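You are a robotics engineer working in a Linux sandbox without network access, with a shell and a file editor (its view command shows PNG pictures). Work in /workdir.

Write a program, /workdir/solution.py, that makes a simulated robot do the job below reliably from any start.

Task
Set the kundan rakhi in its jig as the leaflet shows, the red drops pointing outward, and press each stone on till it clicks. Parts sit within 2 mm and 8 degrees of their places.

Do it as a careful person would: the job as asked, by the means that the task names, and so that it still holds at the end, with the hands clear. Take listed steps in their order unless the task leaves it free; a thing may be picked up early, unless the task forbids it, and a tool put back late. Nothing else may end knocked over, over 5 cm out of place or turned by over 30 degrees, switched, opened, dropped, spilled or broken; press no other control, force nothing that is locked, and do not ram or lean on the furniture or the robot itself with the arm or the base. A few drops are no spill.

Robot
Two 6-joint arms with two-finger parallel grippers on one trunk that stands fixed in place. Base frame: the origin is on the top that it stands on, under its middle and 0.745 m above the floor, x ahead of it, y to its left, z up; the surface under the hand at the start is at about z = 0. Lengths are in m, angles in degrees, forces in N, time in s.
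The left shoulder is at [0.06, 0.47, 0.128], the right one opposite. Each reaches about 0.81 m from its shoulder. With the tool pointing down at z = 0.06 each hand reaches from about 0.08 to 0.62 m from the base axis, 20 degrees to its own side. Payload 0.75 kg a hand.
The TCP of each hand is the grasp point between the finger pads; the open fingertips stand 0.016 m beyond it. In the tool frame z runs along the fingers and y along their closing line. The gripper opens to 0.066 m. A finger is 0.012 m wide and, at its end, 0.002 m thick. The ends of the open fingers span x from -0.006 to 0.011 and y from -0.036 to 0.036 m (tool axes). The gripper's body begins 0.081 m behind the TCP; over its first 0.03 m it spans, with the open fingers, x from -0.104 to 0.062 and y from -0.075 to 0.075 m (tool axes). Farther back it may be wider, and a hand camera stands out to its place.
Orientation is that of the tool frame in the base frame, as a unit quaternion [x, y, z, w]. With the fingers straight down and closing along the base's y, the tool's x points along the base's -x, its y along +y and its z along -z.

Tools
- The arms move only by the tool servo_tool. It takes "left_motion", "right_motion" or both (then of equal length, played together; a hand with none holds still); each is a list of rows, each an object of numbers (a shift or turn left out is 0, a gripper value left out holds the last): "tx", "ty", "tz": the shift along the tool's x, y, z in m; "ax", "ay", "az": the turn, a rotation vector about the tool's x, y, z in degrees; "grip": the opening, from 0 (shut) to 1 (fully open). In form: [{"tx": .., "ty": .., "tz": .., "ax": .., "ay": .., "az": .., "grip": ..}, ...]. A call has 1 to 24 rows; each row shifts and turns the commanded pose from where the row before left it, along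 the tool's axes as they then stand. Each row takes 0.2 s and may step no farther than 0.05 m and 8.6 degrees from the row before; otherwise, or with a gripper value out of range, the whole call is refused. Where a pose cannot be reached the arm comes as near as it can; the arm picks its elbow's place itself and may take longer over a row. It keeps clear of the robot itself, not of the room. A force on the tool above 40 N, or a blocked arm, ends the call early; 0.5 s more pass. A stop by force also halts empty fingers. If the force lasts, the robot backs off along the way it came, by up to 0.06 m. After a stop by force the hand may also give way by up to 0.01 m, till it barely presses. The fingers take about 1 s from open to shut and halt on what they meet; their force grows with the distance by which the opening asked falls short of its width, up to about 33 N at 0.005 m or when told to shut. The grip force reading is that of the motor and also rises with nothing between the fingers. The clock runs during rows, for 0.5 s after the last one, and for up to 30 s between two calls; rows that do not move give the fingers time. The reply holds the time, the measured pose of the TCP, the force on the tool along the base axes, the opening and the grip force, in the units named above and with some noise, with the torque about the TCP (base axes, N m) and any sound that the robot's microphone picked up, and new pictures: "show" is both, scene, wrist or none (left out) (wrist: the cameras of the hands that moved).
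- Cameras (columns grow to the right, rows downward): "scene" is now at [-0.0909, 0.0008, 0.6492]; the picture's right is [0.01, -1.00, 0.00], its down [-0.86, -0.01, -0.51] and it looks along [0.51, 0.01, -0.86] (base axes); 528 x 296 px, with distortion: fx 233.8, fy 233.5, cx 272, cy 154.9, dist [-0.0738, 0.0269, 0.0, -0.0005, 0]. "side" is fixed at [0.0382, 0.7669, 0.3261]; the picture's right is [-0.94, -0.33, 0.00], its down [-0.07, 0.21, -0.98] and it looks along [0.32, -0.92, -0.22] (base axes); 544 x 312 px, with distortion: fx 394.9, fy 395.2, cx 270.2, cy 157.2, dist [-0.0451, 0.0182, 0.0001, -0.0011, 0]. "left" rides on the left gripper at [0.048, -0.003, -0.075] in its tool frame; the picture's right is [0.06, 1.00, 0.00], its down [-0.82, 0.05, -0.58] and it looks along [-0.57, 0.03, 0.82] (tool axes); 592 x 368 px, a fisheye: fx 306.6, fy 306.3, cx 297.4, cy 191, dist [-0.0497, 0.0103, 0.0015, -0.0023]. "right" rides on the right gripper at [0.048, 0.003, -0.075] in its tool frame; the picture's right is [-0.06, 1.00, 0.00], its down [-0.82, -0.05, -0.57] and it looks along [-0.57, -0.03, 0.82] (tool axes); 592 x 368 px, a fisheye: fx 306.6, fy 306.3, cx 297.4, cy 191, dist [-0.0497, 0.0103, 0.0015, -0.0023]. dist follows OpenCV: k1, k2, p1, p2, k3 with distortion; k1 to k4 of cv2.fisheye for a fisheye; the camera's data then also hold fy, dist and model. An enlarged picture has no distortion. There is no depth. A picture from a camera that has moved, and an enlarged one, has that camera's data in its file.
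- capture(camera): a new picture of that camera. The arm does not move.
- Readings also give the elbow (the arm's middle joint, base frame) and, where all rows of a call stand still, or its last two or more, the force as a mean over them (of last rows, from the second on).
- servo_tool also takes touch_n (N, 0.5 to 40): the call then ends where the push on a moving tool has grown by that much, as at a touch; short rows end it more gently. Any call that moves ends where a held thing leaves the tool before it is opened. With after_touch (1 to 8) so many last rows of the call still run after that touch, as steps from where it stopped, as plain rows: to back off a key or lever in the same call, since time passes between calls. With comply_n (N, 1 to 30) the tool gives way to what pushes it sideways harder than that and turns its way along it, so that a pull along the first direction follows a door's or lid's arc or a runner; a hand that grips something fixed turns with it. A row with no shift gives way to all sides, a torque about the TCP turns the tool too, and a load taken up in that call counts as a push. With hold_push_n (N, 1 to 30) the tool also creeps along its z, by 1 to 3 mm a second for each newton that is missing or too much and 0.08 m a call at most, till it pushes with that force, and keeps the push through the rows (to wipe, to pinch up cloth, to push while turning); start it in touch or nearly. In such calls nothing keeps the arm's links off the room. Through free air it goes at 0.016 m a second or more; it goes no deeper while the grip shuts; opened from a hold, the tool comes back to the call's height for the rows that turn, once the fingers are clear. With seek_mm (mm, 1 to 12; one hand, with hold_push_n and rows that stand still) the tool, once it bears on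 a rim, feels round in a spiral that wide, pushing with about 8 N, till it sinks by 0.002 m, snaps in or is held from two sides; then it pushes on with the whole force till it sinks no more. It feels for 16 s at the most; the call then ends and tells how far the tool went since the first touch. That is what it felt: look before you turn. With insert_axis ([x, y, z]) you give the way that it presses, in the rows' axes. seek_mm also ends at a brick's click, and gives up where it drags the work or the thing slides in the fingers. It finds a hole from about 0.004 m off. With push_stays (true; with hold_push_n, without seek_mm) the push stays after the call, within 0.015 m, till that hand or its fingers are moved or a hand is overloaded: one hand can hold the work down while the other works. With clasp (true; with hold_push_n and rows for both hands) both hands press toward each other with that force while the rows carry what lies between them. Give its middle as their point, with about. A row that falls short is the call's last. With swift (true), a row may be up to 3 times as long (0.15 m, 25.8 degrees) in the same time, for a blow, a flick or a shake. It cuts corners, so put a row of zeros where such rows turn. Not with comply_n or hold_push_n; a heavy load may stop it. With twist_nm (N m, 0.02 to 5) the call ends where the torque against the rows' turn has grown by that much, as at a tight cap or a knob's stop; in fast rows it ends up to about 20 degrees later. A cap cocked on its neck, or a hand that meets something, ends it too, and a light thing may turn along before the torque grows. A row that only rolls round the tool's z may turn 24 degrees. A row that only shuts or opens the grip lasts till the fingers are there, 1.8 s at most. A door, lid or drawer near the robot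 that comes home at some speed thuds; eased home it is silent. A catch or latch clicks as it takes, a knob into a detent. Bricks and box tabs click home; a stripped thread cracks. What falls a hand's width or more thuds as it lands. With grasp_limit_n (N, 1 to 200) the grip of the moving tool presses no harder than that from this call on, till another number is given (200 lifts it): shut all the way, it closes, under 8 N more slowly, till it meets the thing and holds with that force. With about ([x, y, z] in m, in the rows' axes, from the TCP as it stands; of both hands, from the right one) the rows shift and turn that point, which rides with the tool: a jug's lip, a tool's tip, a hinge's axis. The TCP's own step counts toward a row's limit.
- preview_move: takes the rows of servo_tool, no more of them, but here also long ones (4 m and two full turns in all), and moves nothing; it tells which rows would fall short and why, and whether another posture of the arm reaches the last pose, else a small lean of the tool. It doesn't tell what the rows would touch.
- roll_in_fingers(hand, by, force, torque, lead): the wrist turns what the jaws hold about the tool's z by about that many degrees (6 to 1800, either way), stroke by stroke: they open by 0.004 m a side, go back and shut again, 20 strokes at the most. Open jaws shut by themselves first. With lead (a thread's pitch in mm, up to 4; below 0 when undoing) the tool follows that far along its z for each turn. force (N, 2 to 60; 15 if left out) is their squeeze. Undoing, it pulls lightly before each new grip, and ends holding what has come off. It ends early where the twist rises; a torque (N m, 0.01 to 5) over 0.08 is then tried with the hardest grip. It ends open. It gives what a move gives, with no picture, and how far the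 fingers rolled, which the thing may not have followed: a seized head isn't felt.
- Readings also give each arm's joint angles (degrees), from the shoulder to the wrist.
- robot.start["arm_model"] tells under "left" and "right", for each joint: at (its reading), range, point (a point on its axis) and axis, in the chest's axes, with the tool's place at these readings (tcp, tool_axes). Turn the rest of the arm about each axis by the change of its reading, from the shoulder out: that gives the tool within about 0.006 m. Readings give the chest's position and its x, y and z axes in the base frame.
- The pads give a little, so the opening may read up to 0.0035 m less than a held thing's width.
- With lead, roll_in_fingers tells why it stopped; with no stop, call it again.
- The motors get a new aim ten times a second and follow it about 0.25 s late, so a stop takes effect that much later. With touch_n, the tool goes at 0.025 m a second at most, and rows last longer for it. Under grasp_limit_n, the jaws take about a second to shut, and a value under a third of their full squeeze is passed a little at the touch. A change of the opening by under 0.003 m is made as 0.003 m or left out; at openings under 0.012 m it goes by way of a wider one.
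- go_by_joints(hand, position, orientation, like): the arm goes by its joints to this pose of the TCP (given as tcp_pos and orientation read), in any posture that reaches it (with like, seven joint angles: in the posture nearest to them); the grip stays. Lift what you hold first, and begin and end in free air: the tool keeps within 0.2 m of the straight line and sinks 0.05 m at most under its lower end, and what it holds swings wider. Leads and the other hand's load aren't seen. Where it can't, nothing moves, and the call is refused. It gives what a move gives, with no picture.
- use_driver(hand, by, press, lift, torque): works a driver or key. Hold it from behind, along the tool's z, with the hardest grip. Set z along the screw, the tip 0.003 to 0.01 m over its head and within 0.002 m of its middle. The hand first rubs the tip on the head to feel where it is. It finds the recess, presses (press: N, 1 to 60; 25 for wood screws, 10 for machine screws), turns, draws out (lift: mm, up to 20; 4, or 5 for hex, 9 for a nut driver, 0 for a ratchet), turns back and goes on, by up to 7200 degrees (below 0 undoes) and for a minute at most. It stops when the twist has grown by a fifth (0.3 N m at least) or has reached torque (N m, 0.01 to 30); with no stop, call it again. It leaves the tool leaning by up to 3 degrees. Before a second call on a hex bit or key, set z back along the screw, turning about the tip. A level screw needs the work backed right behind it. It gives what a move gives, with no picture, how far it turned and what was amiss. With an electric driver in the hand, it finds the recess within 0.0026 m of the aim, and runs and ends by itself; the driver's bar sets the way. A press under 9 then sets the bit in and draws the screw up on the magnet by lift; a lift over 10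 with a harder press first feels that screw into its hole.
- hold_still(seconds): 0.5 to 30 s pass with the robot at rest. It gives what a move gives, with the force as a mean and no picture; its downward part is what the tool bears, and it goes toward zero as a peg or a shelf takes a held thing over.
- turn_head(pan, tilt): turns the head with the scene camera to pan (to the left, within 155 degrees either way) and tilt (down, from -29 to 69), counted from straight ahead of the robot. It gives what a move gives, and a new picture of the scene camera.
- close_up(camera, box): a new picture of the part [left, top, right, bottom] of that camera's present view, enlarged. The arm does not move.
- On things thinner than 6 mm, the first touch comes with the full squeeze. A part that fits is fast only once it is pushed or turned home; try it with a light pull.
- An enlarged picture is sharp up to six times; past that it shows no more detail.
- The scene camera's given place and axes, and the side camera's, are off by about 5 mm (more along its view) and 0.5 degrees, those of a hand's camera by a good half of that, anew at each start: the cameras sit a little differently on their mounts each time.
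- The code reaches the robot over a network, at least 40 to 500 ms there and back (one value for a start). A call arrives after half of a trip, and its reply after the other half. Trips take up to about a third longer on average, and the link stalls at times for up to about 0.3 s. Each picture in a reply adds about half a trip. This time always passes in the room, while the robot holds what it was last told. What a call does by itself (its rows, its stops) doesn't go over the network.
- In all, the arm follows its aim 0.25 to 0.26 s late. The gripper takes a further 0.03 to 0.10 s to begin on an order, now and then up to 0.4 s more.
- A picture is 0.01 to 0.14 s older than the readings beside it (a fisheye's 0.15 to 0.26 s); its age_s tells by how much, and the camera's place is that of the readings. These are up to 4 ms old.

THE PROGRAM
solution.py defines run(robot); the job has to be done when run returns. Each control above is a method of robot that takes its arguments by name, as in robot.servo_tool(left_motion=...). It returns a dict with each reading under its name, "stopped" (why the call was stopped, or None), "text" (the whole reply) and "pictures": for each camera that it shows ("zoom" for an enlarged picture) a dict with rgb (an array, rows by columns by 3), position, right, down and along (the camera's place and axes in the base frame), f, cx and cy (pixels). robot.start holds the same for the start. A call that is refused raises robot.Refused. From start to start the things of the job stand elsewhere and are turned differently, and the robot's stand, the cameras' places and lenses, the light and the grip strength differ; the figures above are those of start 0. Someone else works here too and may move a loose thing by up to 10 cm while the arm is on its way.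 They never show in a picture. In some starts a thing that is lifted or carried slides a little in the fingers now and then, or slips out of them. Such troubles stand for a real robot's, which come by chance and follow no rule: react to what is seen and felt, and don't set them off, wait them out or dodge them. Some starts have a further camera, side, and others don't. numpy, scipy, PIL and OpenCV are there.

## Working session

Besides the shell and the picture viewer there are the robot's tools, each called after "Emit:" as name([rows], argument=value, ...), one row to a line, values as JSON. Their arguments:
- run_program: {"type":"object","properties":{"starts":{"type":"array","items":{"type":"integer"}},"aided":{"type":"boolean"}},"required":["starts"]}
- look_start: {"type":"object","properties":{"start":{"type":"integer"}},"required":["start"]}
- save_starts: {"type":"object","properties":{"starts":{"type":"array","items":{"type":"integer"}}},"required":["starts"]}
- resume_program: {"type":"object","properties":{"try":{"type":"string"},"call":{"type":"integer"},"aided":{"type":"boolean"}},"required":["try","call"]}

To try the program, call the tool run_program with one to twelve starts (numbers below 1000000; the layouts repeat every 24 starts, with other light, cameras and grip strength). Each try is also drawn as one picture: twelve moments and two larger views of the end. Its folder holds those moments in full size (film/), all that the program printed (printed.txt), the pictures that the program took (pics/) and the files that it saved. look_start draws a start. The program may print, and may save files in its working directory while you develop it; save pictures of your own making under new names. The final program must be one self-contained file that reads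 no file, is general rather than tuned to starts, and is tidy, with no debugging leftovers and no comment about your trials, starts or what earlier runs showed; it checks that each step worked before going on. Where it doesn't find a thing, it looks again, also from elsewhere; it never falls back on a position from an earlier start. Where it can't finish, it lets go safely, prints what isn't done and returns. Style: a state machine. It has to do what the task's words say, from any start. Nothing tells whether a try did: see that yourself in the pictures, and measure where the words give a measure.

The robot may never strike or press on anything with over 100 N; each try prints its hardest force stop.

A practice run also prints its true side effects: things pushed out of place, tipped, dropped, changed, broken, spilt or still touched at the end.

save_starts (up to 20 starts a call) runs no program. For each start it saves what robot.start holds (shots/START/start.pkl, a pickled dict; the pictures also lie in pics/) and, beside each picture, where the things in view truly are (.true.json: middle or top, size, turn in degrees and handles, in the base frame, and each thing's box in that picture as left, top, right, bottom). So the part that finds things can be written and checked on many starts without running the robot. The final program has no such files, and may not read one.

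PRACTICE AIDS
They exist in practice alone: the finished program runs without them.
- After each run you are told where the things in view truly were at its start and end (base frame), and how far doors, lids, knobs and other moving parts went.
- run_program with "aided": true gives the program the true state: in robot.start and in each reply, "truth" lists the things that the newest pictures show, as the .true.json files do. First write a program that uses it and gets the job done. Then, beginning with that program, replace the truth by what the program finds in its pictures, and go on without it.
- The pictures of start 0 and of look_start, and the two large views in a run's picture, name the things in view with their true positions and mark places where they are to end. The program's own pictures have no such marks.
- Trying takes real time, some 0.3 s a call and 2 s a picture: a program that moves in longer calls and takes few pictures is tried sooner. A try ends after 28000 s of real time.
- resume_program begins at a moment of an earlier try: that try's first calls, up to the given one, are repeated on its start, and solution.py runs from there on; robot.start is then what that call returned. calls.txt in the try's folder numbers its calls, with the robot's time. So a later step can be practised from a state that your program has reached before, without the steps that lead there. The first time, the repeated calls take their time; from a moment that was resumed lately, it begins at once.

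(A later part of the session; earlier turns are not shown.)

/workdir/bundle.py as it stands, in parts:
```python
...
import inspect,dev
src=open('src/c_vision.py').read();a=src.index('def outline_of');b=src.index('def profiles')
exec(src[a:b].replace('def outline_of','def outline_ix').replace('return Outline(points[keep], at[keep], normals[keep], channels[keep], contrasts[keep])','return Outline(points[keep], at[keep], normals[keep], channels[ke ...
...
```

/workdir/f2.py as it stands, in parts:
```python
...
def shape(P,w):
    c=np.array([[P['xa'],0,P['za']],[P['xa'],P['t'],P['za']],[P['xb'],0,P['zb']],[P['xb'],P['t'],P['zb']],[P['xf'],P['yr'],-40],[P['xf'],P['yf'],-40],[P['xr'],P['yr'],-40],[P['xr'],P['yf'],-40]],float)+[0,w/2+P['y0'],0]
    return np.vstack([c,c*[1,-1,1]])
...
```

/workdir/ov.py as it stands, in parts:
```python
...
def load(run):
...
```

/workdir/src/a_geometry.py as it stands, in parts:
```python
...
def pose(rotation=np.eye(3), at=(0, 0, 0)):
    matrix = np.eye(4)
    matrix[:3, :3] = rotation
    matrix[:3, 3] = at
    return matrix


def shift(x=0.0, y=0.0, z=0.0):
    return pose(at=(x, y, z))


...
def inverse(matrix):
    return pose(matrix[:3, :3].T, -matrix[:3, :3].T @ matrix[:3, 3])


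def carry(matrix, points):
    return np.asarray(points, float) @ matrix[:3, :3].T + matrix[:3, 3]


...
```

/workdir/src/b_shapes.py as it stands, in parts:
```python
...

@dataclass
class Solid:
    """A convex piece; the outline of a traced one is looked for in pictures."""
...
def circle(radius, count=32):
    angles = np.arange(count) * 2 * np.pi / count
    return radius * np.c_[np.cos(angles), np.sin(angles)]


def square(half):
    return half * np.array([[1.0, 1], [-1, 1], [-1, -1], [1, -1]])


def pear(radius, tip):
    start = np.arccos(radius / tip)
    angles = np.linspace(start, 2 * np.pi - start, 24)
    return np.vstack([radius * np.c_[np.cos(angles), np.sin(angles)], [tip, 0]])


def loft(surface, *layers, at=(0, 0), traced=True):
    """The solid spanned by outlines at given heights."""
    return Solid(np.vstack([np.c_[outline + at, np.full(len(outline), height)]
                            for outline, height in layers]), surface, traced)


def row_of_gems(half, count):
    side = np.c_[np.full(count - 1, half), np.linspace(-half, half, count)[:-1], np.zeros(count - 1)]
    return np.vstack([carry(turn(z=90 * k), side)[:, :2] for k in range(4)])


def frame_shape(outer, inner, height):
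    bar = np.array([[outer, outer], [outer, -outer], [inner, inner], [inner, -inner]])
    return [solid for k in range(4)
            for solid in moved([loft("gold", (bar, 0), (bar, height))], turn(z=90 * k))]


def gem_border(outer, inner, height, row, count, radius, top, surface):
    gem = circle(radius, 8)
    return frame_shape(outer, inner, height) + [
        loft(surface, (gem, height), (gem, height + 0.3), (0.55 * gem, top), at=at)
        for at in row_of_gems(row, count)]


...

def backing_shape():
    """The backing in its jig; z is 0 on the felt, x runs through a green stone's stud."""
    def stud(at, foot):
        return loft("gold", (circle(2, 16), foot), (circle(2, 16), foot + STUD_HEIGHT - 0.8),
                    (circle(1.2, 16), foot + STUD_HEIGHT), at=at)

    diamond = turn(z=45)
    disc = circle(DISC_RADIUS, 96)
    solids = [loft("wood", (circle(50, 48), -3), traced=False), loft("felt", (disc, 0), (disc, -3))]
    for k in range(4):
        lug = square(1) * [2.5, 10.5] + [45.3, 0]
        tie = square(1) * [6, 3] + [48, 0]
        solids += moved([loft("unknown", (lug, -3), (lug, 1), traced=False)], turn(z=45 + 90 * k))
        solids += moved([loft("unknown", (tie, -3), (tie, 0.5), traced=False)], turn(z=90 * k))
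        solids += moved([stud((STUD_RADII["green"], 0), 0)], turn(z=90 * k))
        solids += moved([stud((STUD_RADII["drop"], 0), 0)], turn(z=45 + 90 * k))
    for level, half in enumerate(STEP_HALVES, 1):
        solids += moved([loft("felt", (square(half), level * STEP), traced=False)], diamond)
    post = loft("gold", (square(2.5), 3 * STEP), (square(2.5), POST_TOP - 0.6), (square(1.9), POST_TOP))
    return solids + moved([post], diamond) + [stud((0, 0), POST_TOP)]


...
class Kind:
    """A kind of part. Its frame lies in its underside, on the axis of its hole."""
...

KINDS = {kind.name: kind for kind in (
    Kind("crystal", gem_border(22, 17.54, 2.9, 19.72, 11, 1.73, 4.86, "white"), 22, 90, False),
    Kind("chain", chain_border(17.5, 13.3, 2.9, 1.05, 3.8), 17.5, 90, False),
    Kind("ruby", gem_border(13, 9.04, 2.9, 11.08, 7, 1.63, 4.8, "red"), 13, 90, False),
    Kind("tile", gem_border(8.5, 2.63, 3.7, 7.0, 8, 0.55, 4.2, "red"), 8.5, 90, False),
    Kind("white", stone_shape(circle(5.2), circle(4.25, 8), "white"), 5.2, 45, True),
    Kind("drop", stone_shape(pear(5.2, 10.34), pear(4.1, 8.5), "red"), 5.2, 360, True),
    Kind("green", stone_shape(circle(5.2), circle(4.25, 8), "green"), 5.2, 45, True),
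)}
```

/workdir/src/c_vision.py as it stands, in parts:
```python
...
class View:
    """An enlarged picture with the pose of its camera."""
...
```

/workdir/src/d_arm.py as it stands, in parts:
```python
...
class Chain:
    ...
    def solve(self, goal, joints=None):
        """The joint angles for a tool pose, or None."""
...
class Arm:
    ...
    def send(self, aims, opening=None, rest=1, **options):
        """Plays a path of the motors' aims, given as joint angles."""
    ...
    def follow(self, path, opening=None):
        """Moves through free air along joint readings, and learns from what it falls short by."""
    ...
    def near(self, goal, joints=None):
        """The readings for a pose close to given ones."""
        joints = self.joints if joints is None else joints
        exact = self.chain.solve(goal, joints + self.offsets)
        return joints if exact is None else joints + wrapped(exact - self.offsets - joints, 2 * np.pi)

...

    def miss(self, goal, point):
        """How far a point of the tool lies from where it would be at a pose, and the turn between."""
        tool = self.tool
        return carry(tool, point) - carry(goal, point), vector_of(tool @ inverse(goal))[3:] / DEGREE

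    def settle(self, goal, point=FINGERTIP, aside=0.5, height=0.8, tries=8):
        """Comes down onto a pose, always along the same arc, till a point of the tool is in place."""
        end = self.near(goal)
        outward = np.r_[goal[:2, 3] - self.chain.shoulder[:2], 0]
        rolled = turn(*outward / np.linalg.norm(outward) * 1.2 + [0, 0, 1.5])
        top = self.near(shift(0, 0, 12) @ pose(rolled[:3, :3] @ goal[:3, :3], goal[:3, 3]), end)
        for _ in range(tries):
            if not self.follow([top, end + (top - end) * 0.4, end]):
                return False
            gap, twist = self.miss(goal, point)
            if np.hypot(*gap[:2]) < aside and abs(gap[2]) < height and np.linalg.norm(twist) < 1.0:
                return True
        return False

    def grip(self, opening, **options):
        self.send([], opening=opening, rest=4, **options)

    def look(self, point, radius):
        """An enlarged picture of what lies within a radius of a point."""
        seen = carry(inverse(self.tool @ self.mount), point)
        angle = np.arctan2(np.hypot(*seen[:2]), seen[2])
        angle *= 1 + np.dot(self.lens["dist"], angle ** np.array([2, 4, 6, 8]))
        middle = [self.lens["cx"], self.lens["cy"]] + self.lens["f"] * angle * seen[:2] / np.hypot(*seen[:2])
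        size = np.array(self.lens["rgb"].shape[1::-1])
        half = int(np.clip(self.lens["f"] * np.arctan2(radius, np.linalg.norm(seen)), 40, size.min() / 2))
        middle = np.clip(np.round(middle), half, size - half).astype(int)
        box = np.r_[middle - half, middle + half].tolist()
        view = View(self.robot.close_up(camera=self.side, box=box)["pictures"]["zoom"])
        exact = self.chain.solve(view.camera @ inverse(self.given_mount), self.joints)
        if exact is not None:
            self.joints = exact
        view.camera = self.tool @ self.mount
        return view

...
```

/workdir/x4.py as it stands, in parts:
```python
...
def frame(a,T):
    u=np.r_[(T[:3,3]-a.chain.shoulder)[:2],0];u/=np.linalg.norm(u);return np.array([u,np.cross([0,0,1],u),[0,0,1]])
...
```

View /workdir/pics/o1.png

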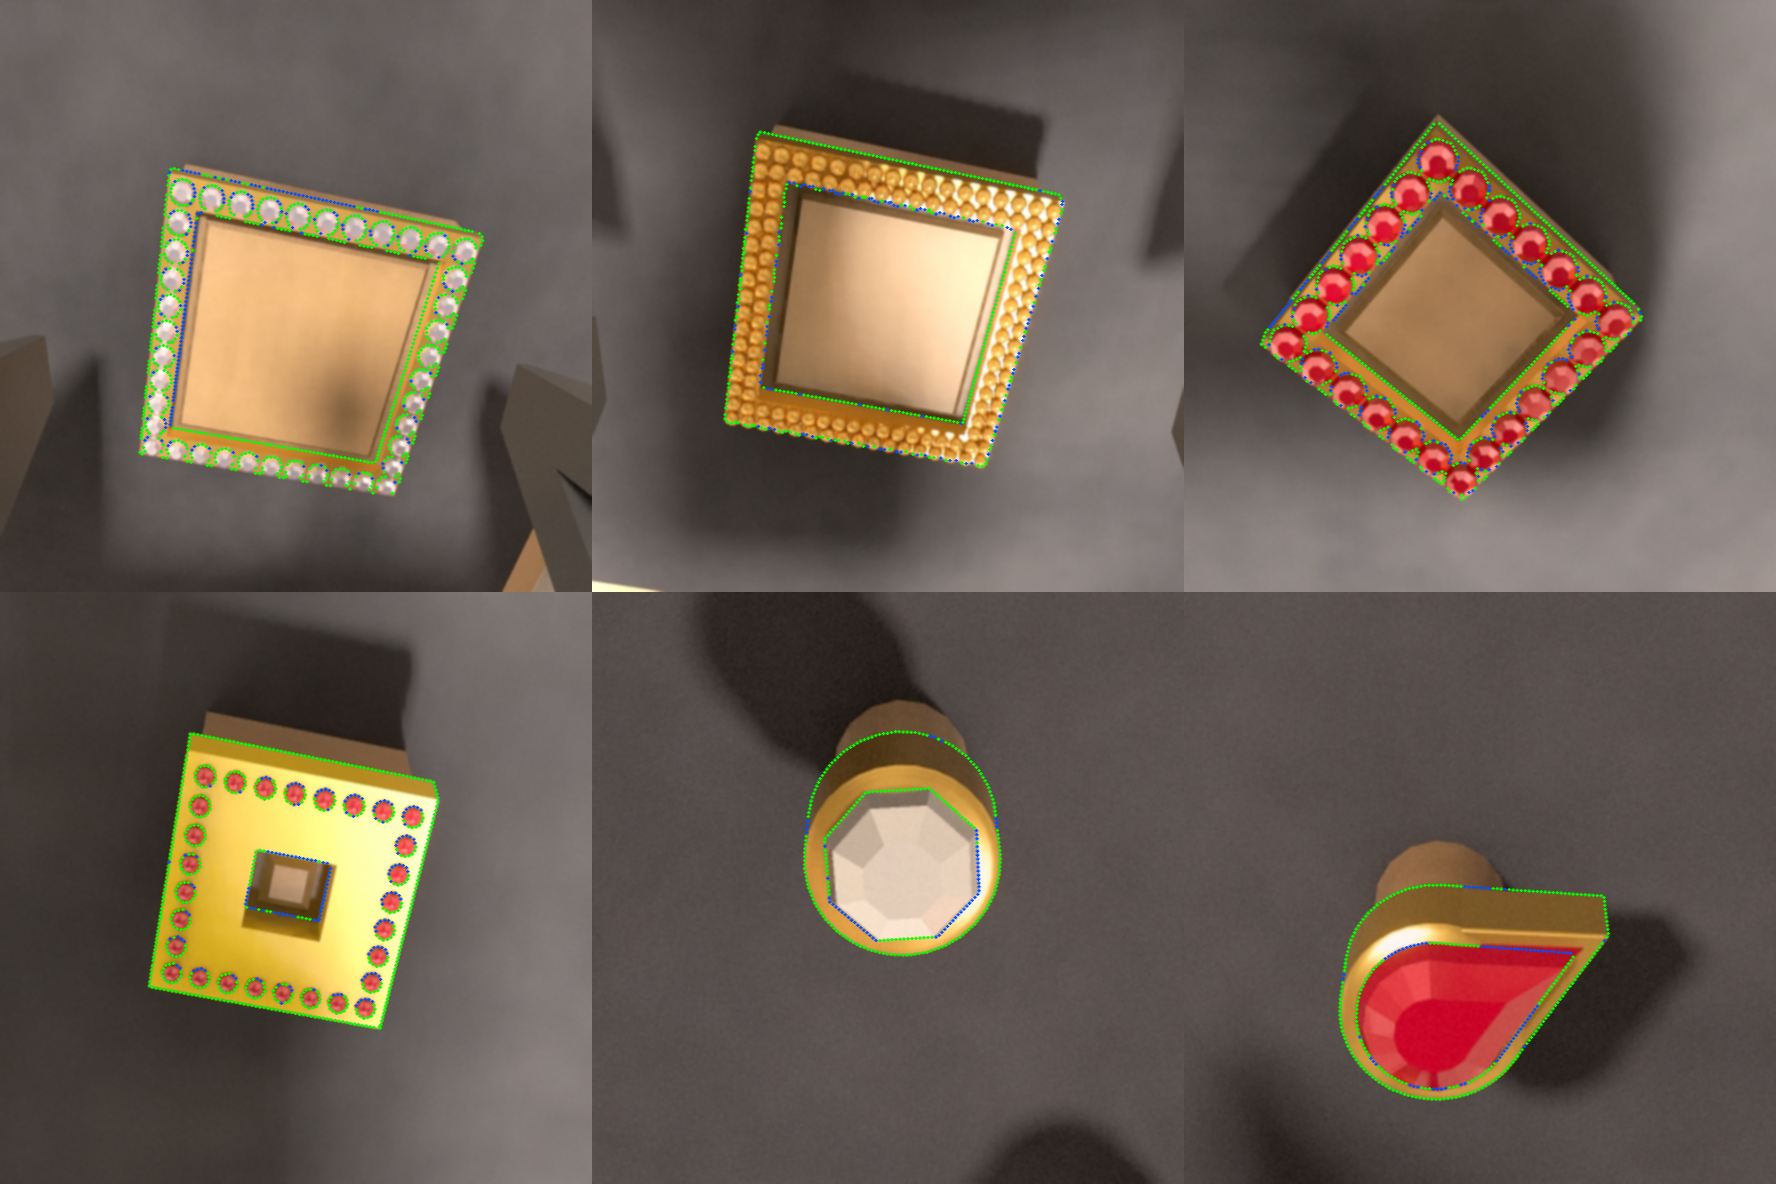

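```bash
cd /workdir && python3 - <<'E'
s=open('src/b_shapes.py').read()
a=s.index('def gem_border');b=s.index('def backing_shape')
s=s[:a]+'''def gem_border(outer, inner, height, row, count, radius, girdle, top, surface):
    gem = circle(radius, 8)
    return frame_shape(outer, inner, height) + [
        loft(surface, (gem, height), (gem, girdle), (0.55 * gem, top), at=at) for at in row_of_gems(row, count)]


def chain_border():
    ball = [(circle(0.85 * np.cos(rise), 10), 3.94 + 0.85 * np.sin(rise)) for rise in (-0.3, 0.2, 0.7, 1.2)]
    rows = np.vstack([row_of_gems(16.46, 16), row_of_gems(14.28, 14)])
    return frame_shape(17.28, 13.57, 3.69) + [loft("gold", *ball, at=at) for at in rows]


def stone_shape(cup, gem, surface):
    return [loft("gold", (cup, 0), (cup, 5.6)), loft(surface, (gem, 5.93), (gem, 6.25), (0.52 * gem, STONE_TOP))]


def finger_shape(width):
    """Both fingers in the tool frame."""
    tip = product((8.74, -1.17), (0, 1.13), [15.9])
    root = product((20.0, -19.8), (5.2, 26.0), [-40])
    corners = np.array([*tip, *root]) + [0, width / 2, 0]
    return [Solid(corners * [1, side, 1], "finger") for side in (1, -1)]


FINGERTIP = np.array([3.8, 0, 15.9])
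STEP = 3.2
STEP_HALVES = (16.5, 12.2, 7.9)
STUD_HEIGHT = 3.3
POST_TOP = 13.3
STUD_RADII = {"drop": 28.25, "green": 37.25}
DISC_RADIUS = 42.85
STONE_TOP = 8.2


'''+s[b:]
s=s.replace('''        return loft("gold", (circle(2, 16), foot), (circle(2, 16), foot + STUD_HEIGHT - 0.8),
                    (circle(1.2, 16), foot + STUD_HEIGHT), at=at)''','''        return loft("gold", (circle(1.9, 16), foot), (circle(1.9, 16), foot + STUD_HEIGHT - 0.7),
                    (circle(1.3, 16), foot + STUD_HEIGHT), at=at)''')
s=s.replace('(disc, 0), (disc, -3))','(disc, 0), (disc, -2.6))').replace('(square(2.5), 3 * STEP), (square(2.5), POST_TOP - 0.6), (square(1.9), POST_TOP)','(square(2.6), 3 * STEP), (square(2.6), POST_TOP - 0.6), (square(2), POST_TOP)')
a=s.index('KINDS = {')
s=s[:a]+'''KINDS = {kind.name: kind for kind in (
    Kind("crystal", gem_border(22.13, 17.88, 2.96, 20.02, 11, 1.7, 3.66, 5.27, "white"), 22.1, 90, False),
    Kind("chain", chain_border(), 17.3, 90, False),
    Kind("ruby", gem_border(12.98, 9.18, 3.14, 11.13, 7, 1.83, 3.46, 4.96, "red"), 13.0, 90, False),
    Kind("tile", gem_border(8.65, 2.88, 4.04, 7.21, 8, 0.71, 4.37, 4.87, "red"), 8.6, 90, False),
    Kind("white", stone_shape(circle(5.22), circle(4.33, 8), "white"), 5.2, 45, True),
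    Kind("drop", stone_shape(pear(5.2, 10.42), pear(4.27, 8.41), "red"), 5.2, 360, True),
    Kind("green", stone_shape(circle(5.22), circle(4.33, 8), "green"), 5.2, 45, True),
)}
'''
open('src/b_shapes.py','w').write(s)

s=open('src/c_vision.py').read()
s=s.replace('''@dataclass
class Outline:''','''def box_around(lens, camera, point, radius):
    """The part of a camera's picture that holds what lies within a radius of a point."""
    seen = carry(inverse(camera), point)
    angle = np.arctan2(np.hypot(*seen[:2]), seen[2])
    spot = angle if lens.get("model") == "fisheye" else np.tan(min(angle, 1.1))
    spot *= 1 + np.dot(lens.get("dist", [0, 0])[:2], spot ** np.array([2, 4]))
    middle = [lens["cx"], lens["cy"]] + lens["f"] * spot * seen[:2] / np.hypot(*seen[:2])
    size = np.array(lens["rgb"].shape[1::-1])
    half = int(np.clip(lens["f"] * np.arctan2(radius, np.linalg.norm(seen)), 40, size.min() / 2))
    middle = np.clip(np.round(middle), half, size - half).astype(int)
    return np.r_[middle - half, middle + half].tolist()


@dataclass
class Outline:''')
open('src/c_vision.py','w').write(s)

s=open('src/d_arm.py').read()
a=s.index('        seen = carry(inverse(self.tool @ self.mount), point)');b=s.index('        view = View(self.robot.close_up')
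s=s[:a]+'        box = box_around(self.lens, self.tool @ self.mount, point, radius)\n'+s[b:]
a=s.index('    def settle(');b=s.index('    def grip(')
s=s[:a]+'''    def settle(self, goal, point=FINGERTIP, aside=0.55, height=1.0):
        """Brings a point of the tool to where it is at a pose. Friction makes a joint that turns back
        lag widely, so the tool comes down at a slant and creeps on the same way."""
        outward = np.r_[goal[:2, 3] - self.chain.shoulder[:2], 0]
        outward /= np.linalg.norm(outward)
        slant = 1.5 * outward + 1.5 * np.cross([0, 0, 1], outward) + [0, 0, 6]
        for slack in (1, 1.3, 1.8):
            if not self.follow([self.near(shift(*slant * share) @ goal) for share in (2.7, 1.6, 1)]):
                return False
            for _ in range(6):
                gap = carry(self.tool, point) - carry(goal, point)
                if np.hypot(*gap[:2]) < aside * slack and abs(gap[2]) < height * slack:
                    return True
                if gap[2] < -height * slack:
                    break
                if not self.send([self.chain.solve(shift(*-0.65 * gap) @ self.aim, self.joints)], rest=0):
                    return False
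        return False

'''+s[b:]
a=s.index('    def miss(');b=s.index('    def settle(')
s=s[:a]+s[b:]
open('src/d_arm.py','w').write(s)
E
python3 - <<'E'
import pickle
s=pickle.load(open('/workdir/shots/9/start.pkl','rb'))
for c,p in s['pictures'].items(): print(c,{k:v for k,v in p.items() if k!='rgb'})
print([k for k in s]);print(s['arm_model']['left'])
for i in range(24):
    s=pickle.load(open(f'/workdir/shots/{i}/start.pkl','rb'));print(i,s['head pan, tilt'],s['left_tcp_pos'],s['right_tcp_pos'],list(s['pictures']))
E
```

```text
scene {'position': array([-0.0932,  0.0264,  0.6521]), 'right': array([ 0.3679, -0.9299,  0.    ]), 'down': array([-0.7808, -0.3089, -0.5432]), 'along': array([ 0.5051,  0.1998, -0.8396]), 'f': 198.7, 'cx': 272.0, 'cy': 154.9, 'fy': 198.4, 'dist': array([-0.0738,  0.0269,  0.    , -0.0005,  0.    ]), 'model': 'radial', 'age_s': 0.051}
right {'position': array([ 0.3074, -0.2174,  0.3082]), 'right': array([ 0.0542,  0.9985, -0.0071]), 'down': array([ 0.8238, -0.0407,  0.5654]), 'along': array([ 0.5642, -0.0365, -0.8248]), 'f': 306.6, 'cx': 297.4, 'cy': 191.0, 'fy': 306.3, 'dist': array([-0.0497,  0.0103,  0.0015, -0.0023]), 'model': 'fisheye', 'age_s': 0.181}
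left {'position': array([0.2847, 0.1161, 0.3059]), 'right': array([-0.0551,  0.9984,  0.0154]), 'down': array([0.8231, 0.0367, 0.5667]), 'along': array([ 0.5652,  0.0439, -0.8237]), 'f': 306.6, 'cx': 297.4, 'cy': 191.0, 'fy': 306.3, 'dist': array([-0.0497,  0.0103,  0.0015, -0.0023]), 'model': 'fisheye', 'age_s': 0.203}
side {'position': array([0.4842, 0.741 , 0.3724]), 'right': array([-0.955 ,  0.2967,  0.    ]), 'down': array([ 0.0939,  0.3021, -0.9486]), 'along': array([-0.2815, -0.9059, -0.3164]), 'f': 404.5, 'cx': 270.2, 'cy': 157.2, 'fy': 404.8, 'dist': array([-0.0451,  0.0182,  0.0001, -0.0011,  0.    ]), 'model': 'radial', 'age_s': 0.033}
['stopped', 'text', 't', 'left_tcp_pos', 'left_orientation', 'left_wrist_force', 'left_moment', 'left_width', 'left_gripper_force', 'left_joint angles', 'left_elbow', 'right_tcp_pos', 'right_orientation', 'right_wrist_force', 'right_moment', 'right_width', 'right_gripper_force', 'right_joint angles', 'right_elbow', 'chest position', 'chest axes', 'head pan, tilt', 'pictures', 'arm_model']
{'at': [52.24, 17.82, 0.0, 65.44, 0.08, 97.83, 51.91], 'range': [[-175.0, 175.0], [-104.0, 70.0], [0.0, 0.0], [2.0, 178.0], [-175.0, 175.0], [-105.0, 126.0], [-175.0, 175.0]], 'point': [[0.06, 0.47, -0.048], [0.06, 0.47, 0.0], [0.06, 0.47, 0.0], [0.1509, 0.3526, 0.2674], [0.2726, 0.1956, 0.2909], [0.3334, 0.1171, 0.3026], [0.332, 0.1186, 0.1979]], 'axis': [[0.0, 0.0, -1.0], [0.7906, 0.6124, 0.0], [0.0, 0.0, 0.0], [0.7906, 0.6124, 0.0], [-0.6081, 0.7851, -0.1173], [0.7907, 0.6122, -0.0014], [0.0128, -0.0142, 0.9998]], 'slides': [False, False, False, False, False, False, False], 'tcp': [0.3309, 0.1199, 0.1029], 'tool_axes': [[-0.9999, 0.005, 0.012], [0.0052, 0.9999, 0.0141], [-0.012, 0.0142, -0.9998]]}
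0 [0.7, 59.5] [0.3254, 0.1351, 0.2313] [0.3406, -0.0914, 0.2304] ['scene', 'right', 'left', 'side']
1 [8.3, 60.3] [0.3371, 0.1018, 0.2312] [0.3523, -0.2223, 0.2316] ['scene', 'right', 'left', 'side']
2 [-4.6, 60.1] [0.3262, 0.135, 0.2318] [0.3172, -0.154, 0.264] ['scene', 'right', 'left', 'side']
3 [1.0, 56.0] [0.3282, 0.1283, 0.2316] [0.3276, -0.1312, 0.2315] ['scene', 'right', 'left', 'side']
4 [-6.1, 49.2] [0.3966, 0.4698, 0.3037] [0.291, -0.3011, 0.307] ['scene', 'right', 'left', 'side']
5 [17.3, 55.5] [0.3417, 0.0856, 0.2309] [0.269, -0.2299, 0.3155] ['scene', 'right', 'left', 'side']
6 [-18.8, 51.6] [0.3412, 0.0852, 0.2302] [0.2689, -0.2301, 0.3257] ['scene', 'right', 'left', 'side']
7 [13.9, 61.8] [0.3097, 0.1694, 0.2714] [0.3214, -0.1448, 0.2317] ['scene', 'right', 'left', 'side']
8 [1.3, 64.1] [0.3963, 0.4698, 0.2701] [0.3599, -0.3581, 0.2761] ['scene', 'right', 'left', 'side']
9 [21.6, 57.1] [0.3309, 0.1199, 0.2308] [0.3536, -0.2199, 0.2323] ['scene', 'right', 'left', 'side']
10 [-1.3, 58.0] [0.3295, 0.1244, 0.2311] [0.3249, -0.1359, 0.2639] ['scene', 'right', 'left', 'side']
11 [-24.1, 51.4] [0.3493, 0.0461, 0.2303] [0.2874, -0.2044, 0.2976] ['scene', 'right', 'left', 'side']
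12 [21.9, 60.0] [0.3134, 0.1623, 0.2823] [0.3354, -0.1054, 0.2308] ['scene', 'right', 'left', 'side']
13 [-5.6, 50.4] [0.2882, 0.0142, 0.2306] [0.3151, -0.3674, 0.3452] ['scene', 'right', 'left', 'side']
14 [6.6, 58.3] [0.3235, 0.1408, 0.2803] [0.327, -0.1315, 0.2316] ['scene', 'right', 'left', 'side']
15 [-3.8, 66.0] [0.2872, 0.0218, 0.2298] [0.3335, -0.3126, 0.2641] ['scene', 'right', 'left', 'side']
16 [-3.1, 59.9] [0.3078, 0.1727, 0.2322] [0.3375, -0.1014, 0.2588] ['scene', 'right', 'left', 'side']
17 [-33.0, 64.9] [0.3944, 0.4695, 0.2029] [0.2649, -0.3847, 0.3418] ['scene', 'right', 'left', 'side']
18 [-2.5, 46.7] [0.3335, 0.1141, 0.2311] [0.3205, -0.1478, 0.2315] ['scene', 'right', 'left', 'side']
19 [0.2, 53.4] [0.2861, 0.0292, 0.2306] [0.278, -0.3134, 0.3582] ['scene', 'right', 'left', 'side']
20 [-35.7, 51.8] [0.3951, 0.4701, 0.2029] [0.2893, -0.3704, 0.3335] ['scene', 'right', 'left', 'side']
21 [-21.0, 66.0] [0.3456, 0.0705, 0.2304] [0.3107, -0.1673, 0.232] ['scene', 'right', 'left', 'side']
22 [-31.9, 54.3] [0.3943, 0.471, 0.2034] [0.2833, -0.4329, 0.343] ['scene', 'right', 'left', 'side']
23 [-9.8, 55.3] [0.2862, 0.0274, 0.2309] [0.3008, -0.291, 0.3352] ['scene', 'right', 'left', 'side']
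```

```bash
cd /workdir && ls && wc -l src/*.py && cat src/a_geometry.py src/b_shapes.py
```

```text
an10.py
an11.py
an12.py
an13.py
an6.py
an7.py
an8.py
an9.py
b2.py
bundle.pkl
bundle.py
dev.py
f2.py
mont.py
old
ov.py
pics
plot.py
rec.py
runs
shots
solution.py
src
start0
x1.py
x2.py
x3.py
x4.py
   80 src/a_geometry.py
  138 src/b_shapes.py
  221 src/c_vision.py
  232 src/d_arm.py
  671 total
"""Sets the kundan rakhi in its jig, part by part in the leaflet's order.

Lengths are in millimetres; poses are 4 x 4 matrices. Every position comes from
fitting a model of the thing to an enlarged picture of a hand camera.
"""
from dataclasses import dataclass, field
from functools import cached_property
from itertools import product

import cv2
import numpy as np
from scipy.spatial.transform import Rotation

DEGREE = np.pi / 180


# ------------------------------------------------------------------ geometry

def pose(rotation=np.eye(3), at=(0, 0, 0)):
    matrix = np.eye(4)
    matrix[:3, :3] = rotation
    matrix[:3, 3] = at
    return matrix


def shift(x=0.0, y=0.0, z=0.0):
    return pose(at=(x, y, z))


def motion(vector):
    """The pose for three shifts and a rotation vector."""
    return pose(cv2.Rodrigues(np.array(vector[3:], float))[0], vector[:3])


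def vector_of(matrix):
    return np.r_[matrix[:3, 3], Rotation.from_matrix(matrix[:3, :3]).as_rotvec()]


def turn(x=0.0, y=0.0, z=0.0):
    """The pose for a rotation vector in degrees."""
    return motion([0, 0, 0, x * DEGREE, y * DEGREE, z * DEGREE])


def inverse(matrix):
    return pose(matrix[:3, :3].T, -matrix[:3, :3].T @ matrix[:3, 3])


def carry(matrix, points):
    return np.asarray(points, float) @ matrix[:3, :3].T + matrix[:3, 3]


def adjoint(matrix):
    """Carries a small motion from a frame into the frame in which its pose is given."""
    rotation = matrix[:3, :3]
    lever = np.cross(matrix[:3, 3], rotation.T).T
    return np.block([[rotation, lever], [np.zeros((3, 3)), rotation]])


def heading(matrix):
    return np.arctan2(matrix[1, 0] - matrix[0, 1], matrix[0, 0] + matrix[1, 1]) / DEGREE


def lean(matrix):
    return np.arccos(np.clip(matrix[2, 2], -1, 1)) / DEGREE


def levelled(matrix):
    return shift(*matrix[:3, 3]) @ turn(z=heading(matrix))


def spread(shifts, turns):
    """A covariance from three shifts (mm) and three turns (degrees)."""
    return np.diag(np.r_[np.ones(3) * shifts, np.ones(3) * turns * DEGREE] ** 2)


def wrapped(angle, period=360.0):
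    return (angle + period / 2) % period - period / 2


DOWN = turn(y=180)


# -------------------------------------------------------------------- shapes

# What a surface looks like in any light: log(green / blue), log(red / green), log(brightness).
TONES = {
    "mat": (0, 0, 0), "table": (0, 0, 1), "finger": (0, 0, 0), "wood": (0.4, 0.3, 0),
    "gold": (0.85, 0.3, 0), "felt": (-0.7, 1.5, 0), "red": (-0.2, 1.3, 0),
    "white": (0, 0, 0), "green": (0.7, -0.9, 0), "unknown": (np.nan,) * 3,
}


@dataclass
class Solid:
    """A convex piece; the outline of a traced one is looked for in pictures."""
    corners: np.ndarray
    surface: str
    traced: bool = True


def moved(solids, matrix):
    return [Solid(carry(matrix, s.corners), s.surface, s.traced) for s in solids]


def untraced(solids):
    return [Solid(s.corners, s.surface, False) for s in solids]


def circle(radius, count=32):
    angles = np.arange(count) * 2 * np.pi / count
    return radius * np.c_[np.cos(angles), np.sin(angles)]


def square(half):
    return half * np.array([[1.0, 1], [-1, 1], [-1, -1], [1, -1]])


def pear(radius, tip):
    start = np.arccos(radius / tip)
    angles = np.linspace(start, 2 * np.pi - start, 24)
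    return np.vstack([radius * np.c_[np.cos(angles), np.sin(angles)], [tip, 0]])


def loft(surface, *layers, at=(0, 0), traced=True):
    """The solid spanned by outlines at given heights."""
    return Solid(np.vstack([np.c_[outline + at, np.full(len(outline), height)]
                            for outline, height in layers]), surface, traced)


def row_of_gems(half, count):
    side = np.c_[np.full(count - 1, half), np.linspace(-half, half, count)[:-1], np.zeros(count - 1)]
    return np.vstack([carry(turn(z=90 * k), side)[:, :2] for k in range(4)])


def frame_shape(outer, inner, height):
    bar = np.array([[outer, outer], [outer, -outer], [inner, inner], [inner, -inner]])
    return [solid for k in range(4)
            for solid in moved([loft("gold", (bar, 0), (bar, height))], turn(z=90 * k))]


def gem_border(outer, inner, height, row, count, radius, girdle, top, surface):
    gem = circle(radius, 8)
    return frame_shape(outer, inner, height) + [
        loft(surface, (gem, height), (gem, girdle), (0.55 * gem, top), at=at) for at in row_of_gems(row, count)]


def chain_border():
    ball = [(circle(0.85 * np.cos(rise), 10), 3.94 + 0.85 * np.sin(rise)) for rise in (-0.3, 0.2, 0.7, 1.2)]
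    rows = np.vstack([row_of_gems(16.46, 16), row_of_gems(14.28, 14)])
    return frame_shape(17.28, 13.57, 3.69) + [loft("gold", *ball, at=at) for at in rows]


def stone_shape(cup, gem, surface):
    return [loft("gold", (cup, 0), (cup, 5.6)), loft(surface, (gem, 5.93), (gem, 6.25), (0.52 * gem, STONE_TOP))]


def finger_shape(width):
    """Both fingers in the tool frame."""
    tip = product((8.74, -1.17), (0, 1.13), [15.9])
    root = product((20.0, -19.8), (5.2, 26.0), [-40])
    corners = np.array([*tip, *root]) + [0, width / 2, 0]
    return [Solid(corners * [1, side, 1], "finger") for side in (1, -1)]


FINGERTIP = np.array([3.8, 0, 15.9])
STEP = 3.2
STEP_HALVES = (16.5, 12.2, 7.9)
STUD_HEIGHT = 3.3
POST_TOP = 13.3
STUD_RADII = {"drop": 28.25, "green": 37.25}
DISC_RADIUS = 42.85
STONE_TOP = 8.2


def backing_shape():
    """The backing in its jig; z is 0 on the felt, x runs through a green stone's stud."""
    def stud(at, foot):
        return loft("gold", (circle(1.9, 16), foot), (circle(1.9, 16), foot + STUD_HEIGHT - 0.7),
                    (circle(1.3, 16), foot + STUD_HEIGHT), at=at)

    diamond = turn(z=45)
    disc = circle(DISC_RADIUS, 96)
    solids = [loft("wood", (circle(50, 48), -3), traced=False), loft("felt", (disc, 0), (disc, -2.6))]
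    for k in range(4):
        lug = square(1) * [2.5, 10.5] + [45.3, 0]
        tie = square(1) * [6, 3] + [48, 0]
        solids += moved([loft("unknown", (lug, -3), (lug, 1), traced=False)], turn(z=45 + 90 * k))
        solids += moved([loft("unknown", (tie, -3), (tie, 0.5), traced=False)], turn(z=90 * k))
        solids += moved([stud((STUD_RADII["green"], 0), 0)], turn(z=90 * k))
        solids += moved([stud((STUD_RADII["drop"], 0), 0)], turn(z=45 + 90 * k))
    for level, half in enumerate(STEP_HALVES, 1):
        solids += moved([loft("felt", (square(half), level * STEP), traced=False)], diamond)
    post = loft("gold", (square(2.6), 3 * STEP), (square(2.6), POST_TOP - 0.6), (square(2), POST_TOP))
    return solids + moved([post], diamond) + [stud((0, 0), POST_TOP)]


BACKING = backing_shape()


@dataclass
class Kind:
    """A kind of part. Its frame lies in its underside, on the axis of its hole."""
    name: str
    shape: list
    half: float
    period: float
    is_stone: bool


KINDS = {kind.name: kind for kind in (
    Kind("crystal", gem_border(22.13, 17.88, 2.96, 20.02, 11, 1.7, 3.66, 5.27, "white"), 22.1, 90, False),
    Kind("chain", chain_border(), 17.3, 90, False),
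    Kind("ruby", gem_border(12.98, 9.18, 3.14, 11.13, 7, 1.83, 3.46, 4.96, "red"), 13.0, 90, False),
    Kind("tile", gem_border(8.65, 2.88, 4.04, 7.21, 8, 0.71, 4.37, 4.87, "red"), 8.6, 90, False),
    Kind("white", stone_shape(circle(5.22), circle(4.33, 8), "white"), 5.2, 45, True),
    Kind("drop", stone_shape(pear(5.2, 10.42), pear(4.27, 8.41), "red"), 5.2, 360, True),
    Kind("green", stone_shape(circle(5.22), circle(4.33, 8), "green"), 5.2, 45, True),
)}
```

```bash
cd /workdir && cat src/c_vision.py
```

```text
# -------------------------------------------------------------------- vision

class View:
    """An enlarged picture with the pose of its camera."""

    def __init__(self, picture):
        self.focal = picture["f"]
        self.centre = np.array([picture["cx"], picture["cy"]])
        self.size = np.array(picture["rgb"].shape[1::-1])
        self.camera = camera_pose(picture)
        self.colour = cv2.GaussianBlur(picture["rgb"].astype(np.float32), (0, 0), 1.0)
        red, green, blue = np.log(self.colour + 10).transpose(2, 0, 1)
        self.tone = np.dstack([green - blue, red - green, (red + green + blue) / 3])

    def project(self, points):
        """Pixels of points in the base frame."""
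        seen = carry(inverse(self.camera), points)
        return seen[..., :2] / np.maximum(seen[..., 2:], 5) * self.focal + self.centre

    def on_level(self, pixel, height):
        """The point at a given height that a pixel shows."""
        ray = self.camera[:3, :3] @ np.r_[(pixel - self.centre) / self.focal, 1]
        return self.camera[:3, 3] + ray * (height - self.camera[2, 3]) / ray[2]

    def pixels_per_mm(self, point):
        return self.focal / carry(inverse(self.camera), point)[2]

    @cached_property
    def slopes(self):
        """Gradients of the tones at half size, by tone and direction."""
        small = cv2.pyrDown(self.tone)
        return np.array([[cv2.Sobel(small[..., k], -1, dx, 1 - dx, scale=1 / 8) for dx in (1, 0)]
                         for k in range(3)])


def camera_pose(picture):
    axes = np.array([picture["right"], picture["down"], picture["along"]]).T
    return pose(Rotation.from_matrix(axes).as_matrix(), np.array(picture["position"]) * 1000)


def box_around(lens, camera, point, radius):
    """The part of a camera's picture that holds what lies within a radius of a point."""
    seen = carry(inverse(camera), point)
    angle = np.arctan2(np.hypot(*seen[:2]), seen[2])
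    spot = angle if lens.get("model") == "fisheye" else np.tan(min(angle, 1.1))
    spot *= 1 + np.dot(lens.get("dist", [0, 0])[:2], spot ** np.array([2, 4]))
    middle = [lens["cx"], lens["cy"]] + lens["f"] * spot * seen[:2] / np.hypot(*seen[:2])
    size = np.array(lens["rgb"].shape[1::-1])
    half = int(np.clip(lens["f"] * np.arctan2(radius, np.linalg.norm(seen)), 40, size.min() / 2))
    middle = np.clip(np.round(middle), half, size - half).astype(int)
    return np.r_[middle - half, middle + half].tolist()


@dataclass
class Outline:
    """Points on the visible outline of solids, with the change of tone expected across each."""
    points: np.ndarray
    pixels: np.ndarray
    normals: np.ndarray
    channels: np.ndarray
    contrasts: np.ndarray


def outline_of(view, solids, ground="mat", spacing=4.0):
    solids = sorted(solids, key=lambda s: s.corners[:, 2].max())
    corners = np.vstack([s.corners for s in solids])
    pixels = view.project(corners)
    labels = np.zeros(view.size[::-1], np.int32)
    samples, first = [np.zeros((0, 6))], 0
    for label, solid in enumerate(solids, 1):
        own = pixels[first:first + len(solid.corners)]
        if (own.max(0) > 0).all() and (own.min(0) < view.size).all():
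            hull = first + cv2.convexHull(own.astype(np.float32), returnPoints=False)[:, 0]
            cv2.fillConvexPoly(labels, np.round(pixels[hull] * 16).astype(np.int32), label, cv2.LINE_8, 4)
            if solid.traced:
                after = np.roll(hull, -1)
                sides = pixels[after] - pixels[hull]
                lengths = np.hypot(*sides.T)
                ends = np.r_[0, np.cumsum(lengths)]
                count = max(6, int(ends[-1] / spacing))
                along = (np.arange(count) + 0.5) * ends[-1] / count
                side = np.searchsorted(ends, along) - 1
                share = (along - ends[side]) / lengths[side]
                normals = sides[side, ::-1] * [1, -1] / lengths[side, None]
                samples.append(np.c_[np.full(count, label), hull[side], after[side], share, normals])
        first += len(solid.corners)
    samples = np.vstack(samples)
    label, start, end = samples[:, :3].astype(int).T
    points = corners[start] + (corners[end] - corners[start]) * samples[:, 3:4]
    normals, at = samples[:, 4:], view.project(points)

    def label_at(distance):
        x, y = np.clip(np.round(at + normals * distance), 0, view.size - 1).astype(int).T
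        return labels[y, x]

    tones = np.array([TONES[ground]] + [TONES[s.surface] for s in solids])
    beyond = label_at(2)
    change = tones[beyond] - tones[label]
    channels = np.where(abs(change[:, 0]) >= 0.3, 0, np.where(abs(change[:, 1]) >= 0.6, 1, 2))
    contrasts = change[np.arange(len(change)), channels]
    keep = ((at > 6) & (at < view.size - 7)).all(1) & (abs(contrasts) > 0.2)
    keep &= (label_at(-2) == label) & (beyond < label)
    keep &= (tones[label_at(-3.5)] == tones[label]).all(1) & (tones[label_at(3.5)] == tones[beyond]).all(1)
    return Outline(points[keep], at[keep], normals[keep], channels[keep], contrasts[keep])


def profiles(image, pixels, normals, steps):
    """The image along each normal."""
    tangents = normals[:, ::-1] * [1, -1]
    total = 0
    for aside in (-1, 1):
        at = ((pixels + aside * tangents)[:, None] + normals[:, None] * steps[:, None]).astype(np.float32)
        total = total + cv2.remap(image, at[..., 0], at[..., 1], cv2.INTER_LINEAR,
                                  borderMode=cv2.BORDER_REPLICATE)
    return total / 2


def peak_of(slope, weight):
    """Place and height of the best peak in each row, counted from the row's middle."""
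    rows = np.arange(len(slope))
    inner = slope[:, 1:-1]
    merit = np.where((inner >= slope[:, :-2]) & (inner > slope[:, 2:]), weight, 0)
    best = merit.argmax(1) + 1
    before, top, after = slope[rows, best - 1], slope[rows, best], slope[rows, best + 1]
    nudge = np.clip(0.5 * (before - after) / np.minimum(before - 2 * top + after, -1e-9), -0.5, 0.5)
    return best + nudge - (slope.shape[1] - 1) / 2, np.where(merit.max(1) > 0, top, 0)


def edges_near(view, outline, reach):
    """How far each edge lies from the outline, in pixels, and how clear it is."""
    rows = np.arange(len(outline.pixels))
    steps = np.arange(-reach - 2.0, reach + 3)
    tone = profiles(view.tone, outline.pixels, outline.normals, steps)[rows, :, outline.channels]
    slope = (tone[:, 2:] - tone[:, :-2]) / 2 / outline.contrasts[:, None]
    nearness = np.exp(-0.5 * (steps[2:-2] / reach) ** 2)
    gaps, strength = peak_of(slope, np.minimum(slope[:, 1:-1], 0.25) * nearness)

    # Tones shift an edge toward its darker side; the colours themselves place it truly.
    colour = profiles(view.colour, outline.pixels + outline.normals * gaps[:, None],
                      outline.normals, np.arange(-4.0, 5))
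    inside, outside = colour[:, 0], colour[:, -1]
    outer = outside / np.maximum(np.linalg.norm(outside, axis=1, keepdims=True), 1e-6)
    own = inside - outer * (inside * outer).sum(1, keepdims=True)
    own = np.where(outline.channels[:, None] == 2, inside - outside, own)
    amount = np.einsum("nsc,nc->ns", colour, own)
    slope = amount[:, :-2] - amount[:, 2:]
    nudge, height = peak_of(slope, slope[:, 1:-1])
    clear = np.where((strength > 0.05) & (height > 0), np.minimum(strength / 0.15, 1), 0)
    return gaps + np.where(clear > 0, nudge, 0), clear


def best_shift(view, outline, reach):
    """The shift in pixels, up to reach, that lays the outline best on edges, and its merit."""
    half = int(reach / 2) + 1
    if len(outline.pixels) < 12:
        return np.zeros(2), 0.0
    slopes = np.pad(view.slopes, [(0, 0), (0, 0), (half, half), (half, half)])
    chosen = np.arange(0, len(outline.pixels), max(1, len(outline.pixels) // 150))
    merit = 0
    for k in chosen:
        x, y = np.round(outline.pixels[k] / 2).astype(int)
        window = slopes[outline.channels[k], :, y:y + 2 * half + 1, x:x + 2 * half + 1]
        normal = (outline.normals[k] / outline.contrasts[k]).astype(np.float32)
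        merit = merit + np.clip(window[0] * normal[0] + window[1] * normal[1], -0.1, 0.2)
    _, best, _, at = cv2.minMaxLoc(merit)
    return 2.0 * (np.array(at) - half), best / len(chosen) / 0.2


@dataclass
class Fit:
    pose: np.ndarray
    information: np.ndarray
    support: float
    edges: int


EDGE_NOISE = 1.5


def fit_shape(view, shape, guess, covariance, around=(), ground="mat", start=None, reaches=(8, 5, 3, 3)):
    """The pose at which a shape's outline lies on the picture's edges, given a guess and its covariance."""
    place = guess if start is None else start
    prior = np.linalg.inv(covariance)
    for reach in reaches:
        outline = outline_of(view, moved(shape, place) + untraced(around), ground)
        if len(outline.pixels) < 12:
            return Fit(place, np.zeros((6, 6)), 0.0, 0)
        gaps, clear = edges_near(view, outline, reach)
        goals = outline.pixels + outline.normals * gaps[:, None]
        points = carry(inverse(place), outline.points)
        for round_ in range(4):
            relative = inverse(view.camera) @ place
            seen = carry(relative, points)
            flat = seen[:, :2] / seen[:, 2:]
            misses = ((flat * view.focal + view.centre - goals) * outline.normals).sum(1)
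            pull = np.c_[outline.normals, -(flat * outline.normals).sum(1)] * view.focal / seen[:, 2:]
            pull = pull @ relative[:3, :3]
            jacobian = np.c_[pull, np.cross(points, pull)]
            scale = max(1.0, reach / (2 + round_))
            weights = clear / (1 + (misses / scale) ** 2) ** 2 / EDGE_NOISE ** 2
            information = jacobian.T @ (jacobian * weights[:, None])
            gradient = jacobian.T @ (weights * misses) + prior @ vector_of(inverse(guess) @ place)
            place = place @ motion(-np.linalg.solve(information + prior, gradient))
    on_edge = (clear > 0) & (abs(misses) < 1.5)
    return Fit(place, information, on_edge.mean(), on_edge.sum())


def find_shape(view, shape, guess, covariance, reach, headings=(0,), rises=(0,), around=(), ground="mat"):
    """As fit_shape, after a search within reach (mm) of the guess over given turns and heights."""
    middle = guess[:3, 3]
    trials = []
    for angle, rise in product(headings, rises):
        trial = shift(*view.on_level(view.project(middle), middle[2] + rise) - middle) @ guess @ turn(z=angle)
        outline = outline_of(view, moved(shape, trial) + untraced(around), ground)
        step, merit = best_shift(view, outline, reach * view.pixels_per_mm(middle))
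        found = view.on_level(view.project(middle) + step, trial[2, 3])
        trials.append((merit, pose(trial[:3, :3], found)))
    start = max(trials, key=lambda trial: trial[0])[1]
    return fit_shape(view, shape, guess, covariance, around, ground, start)
```

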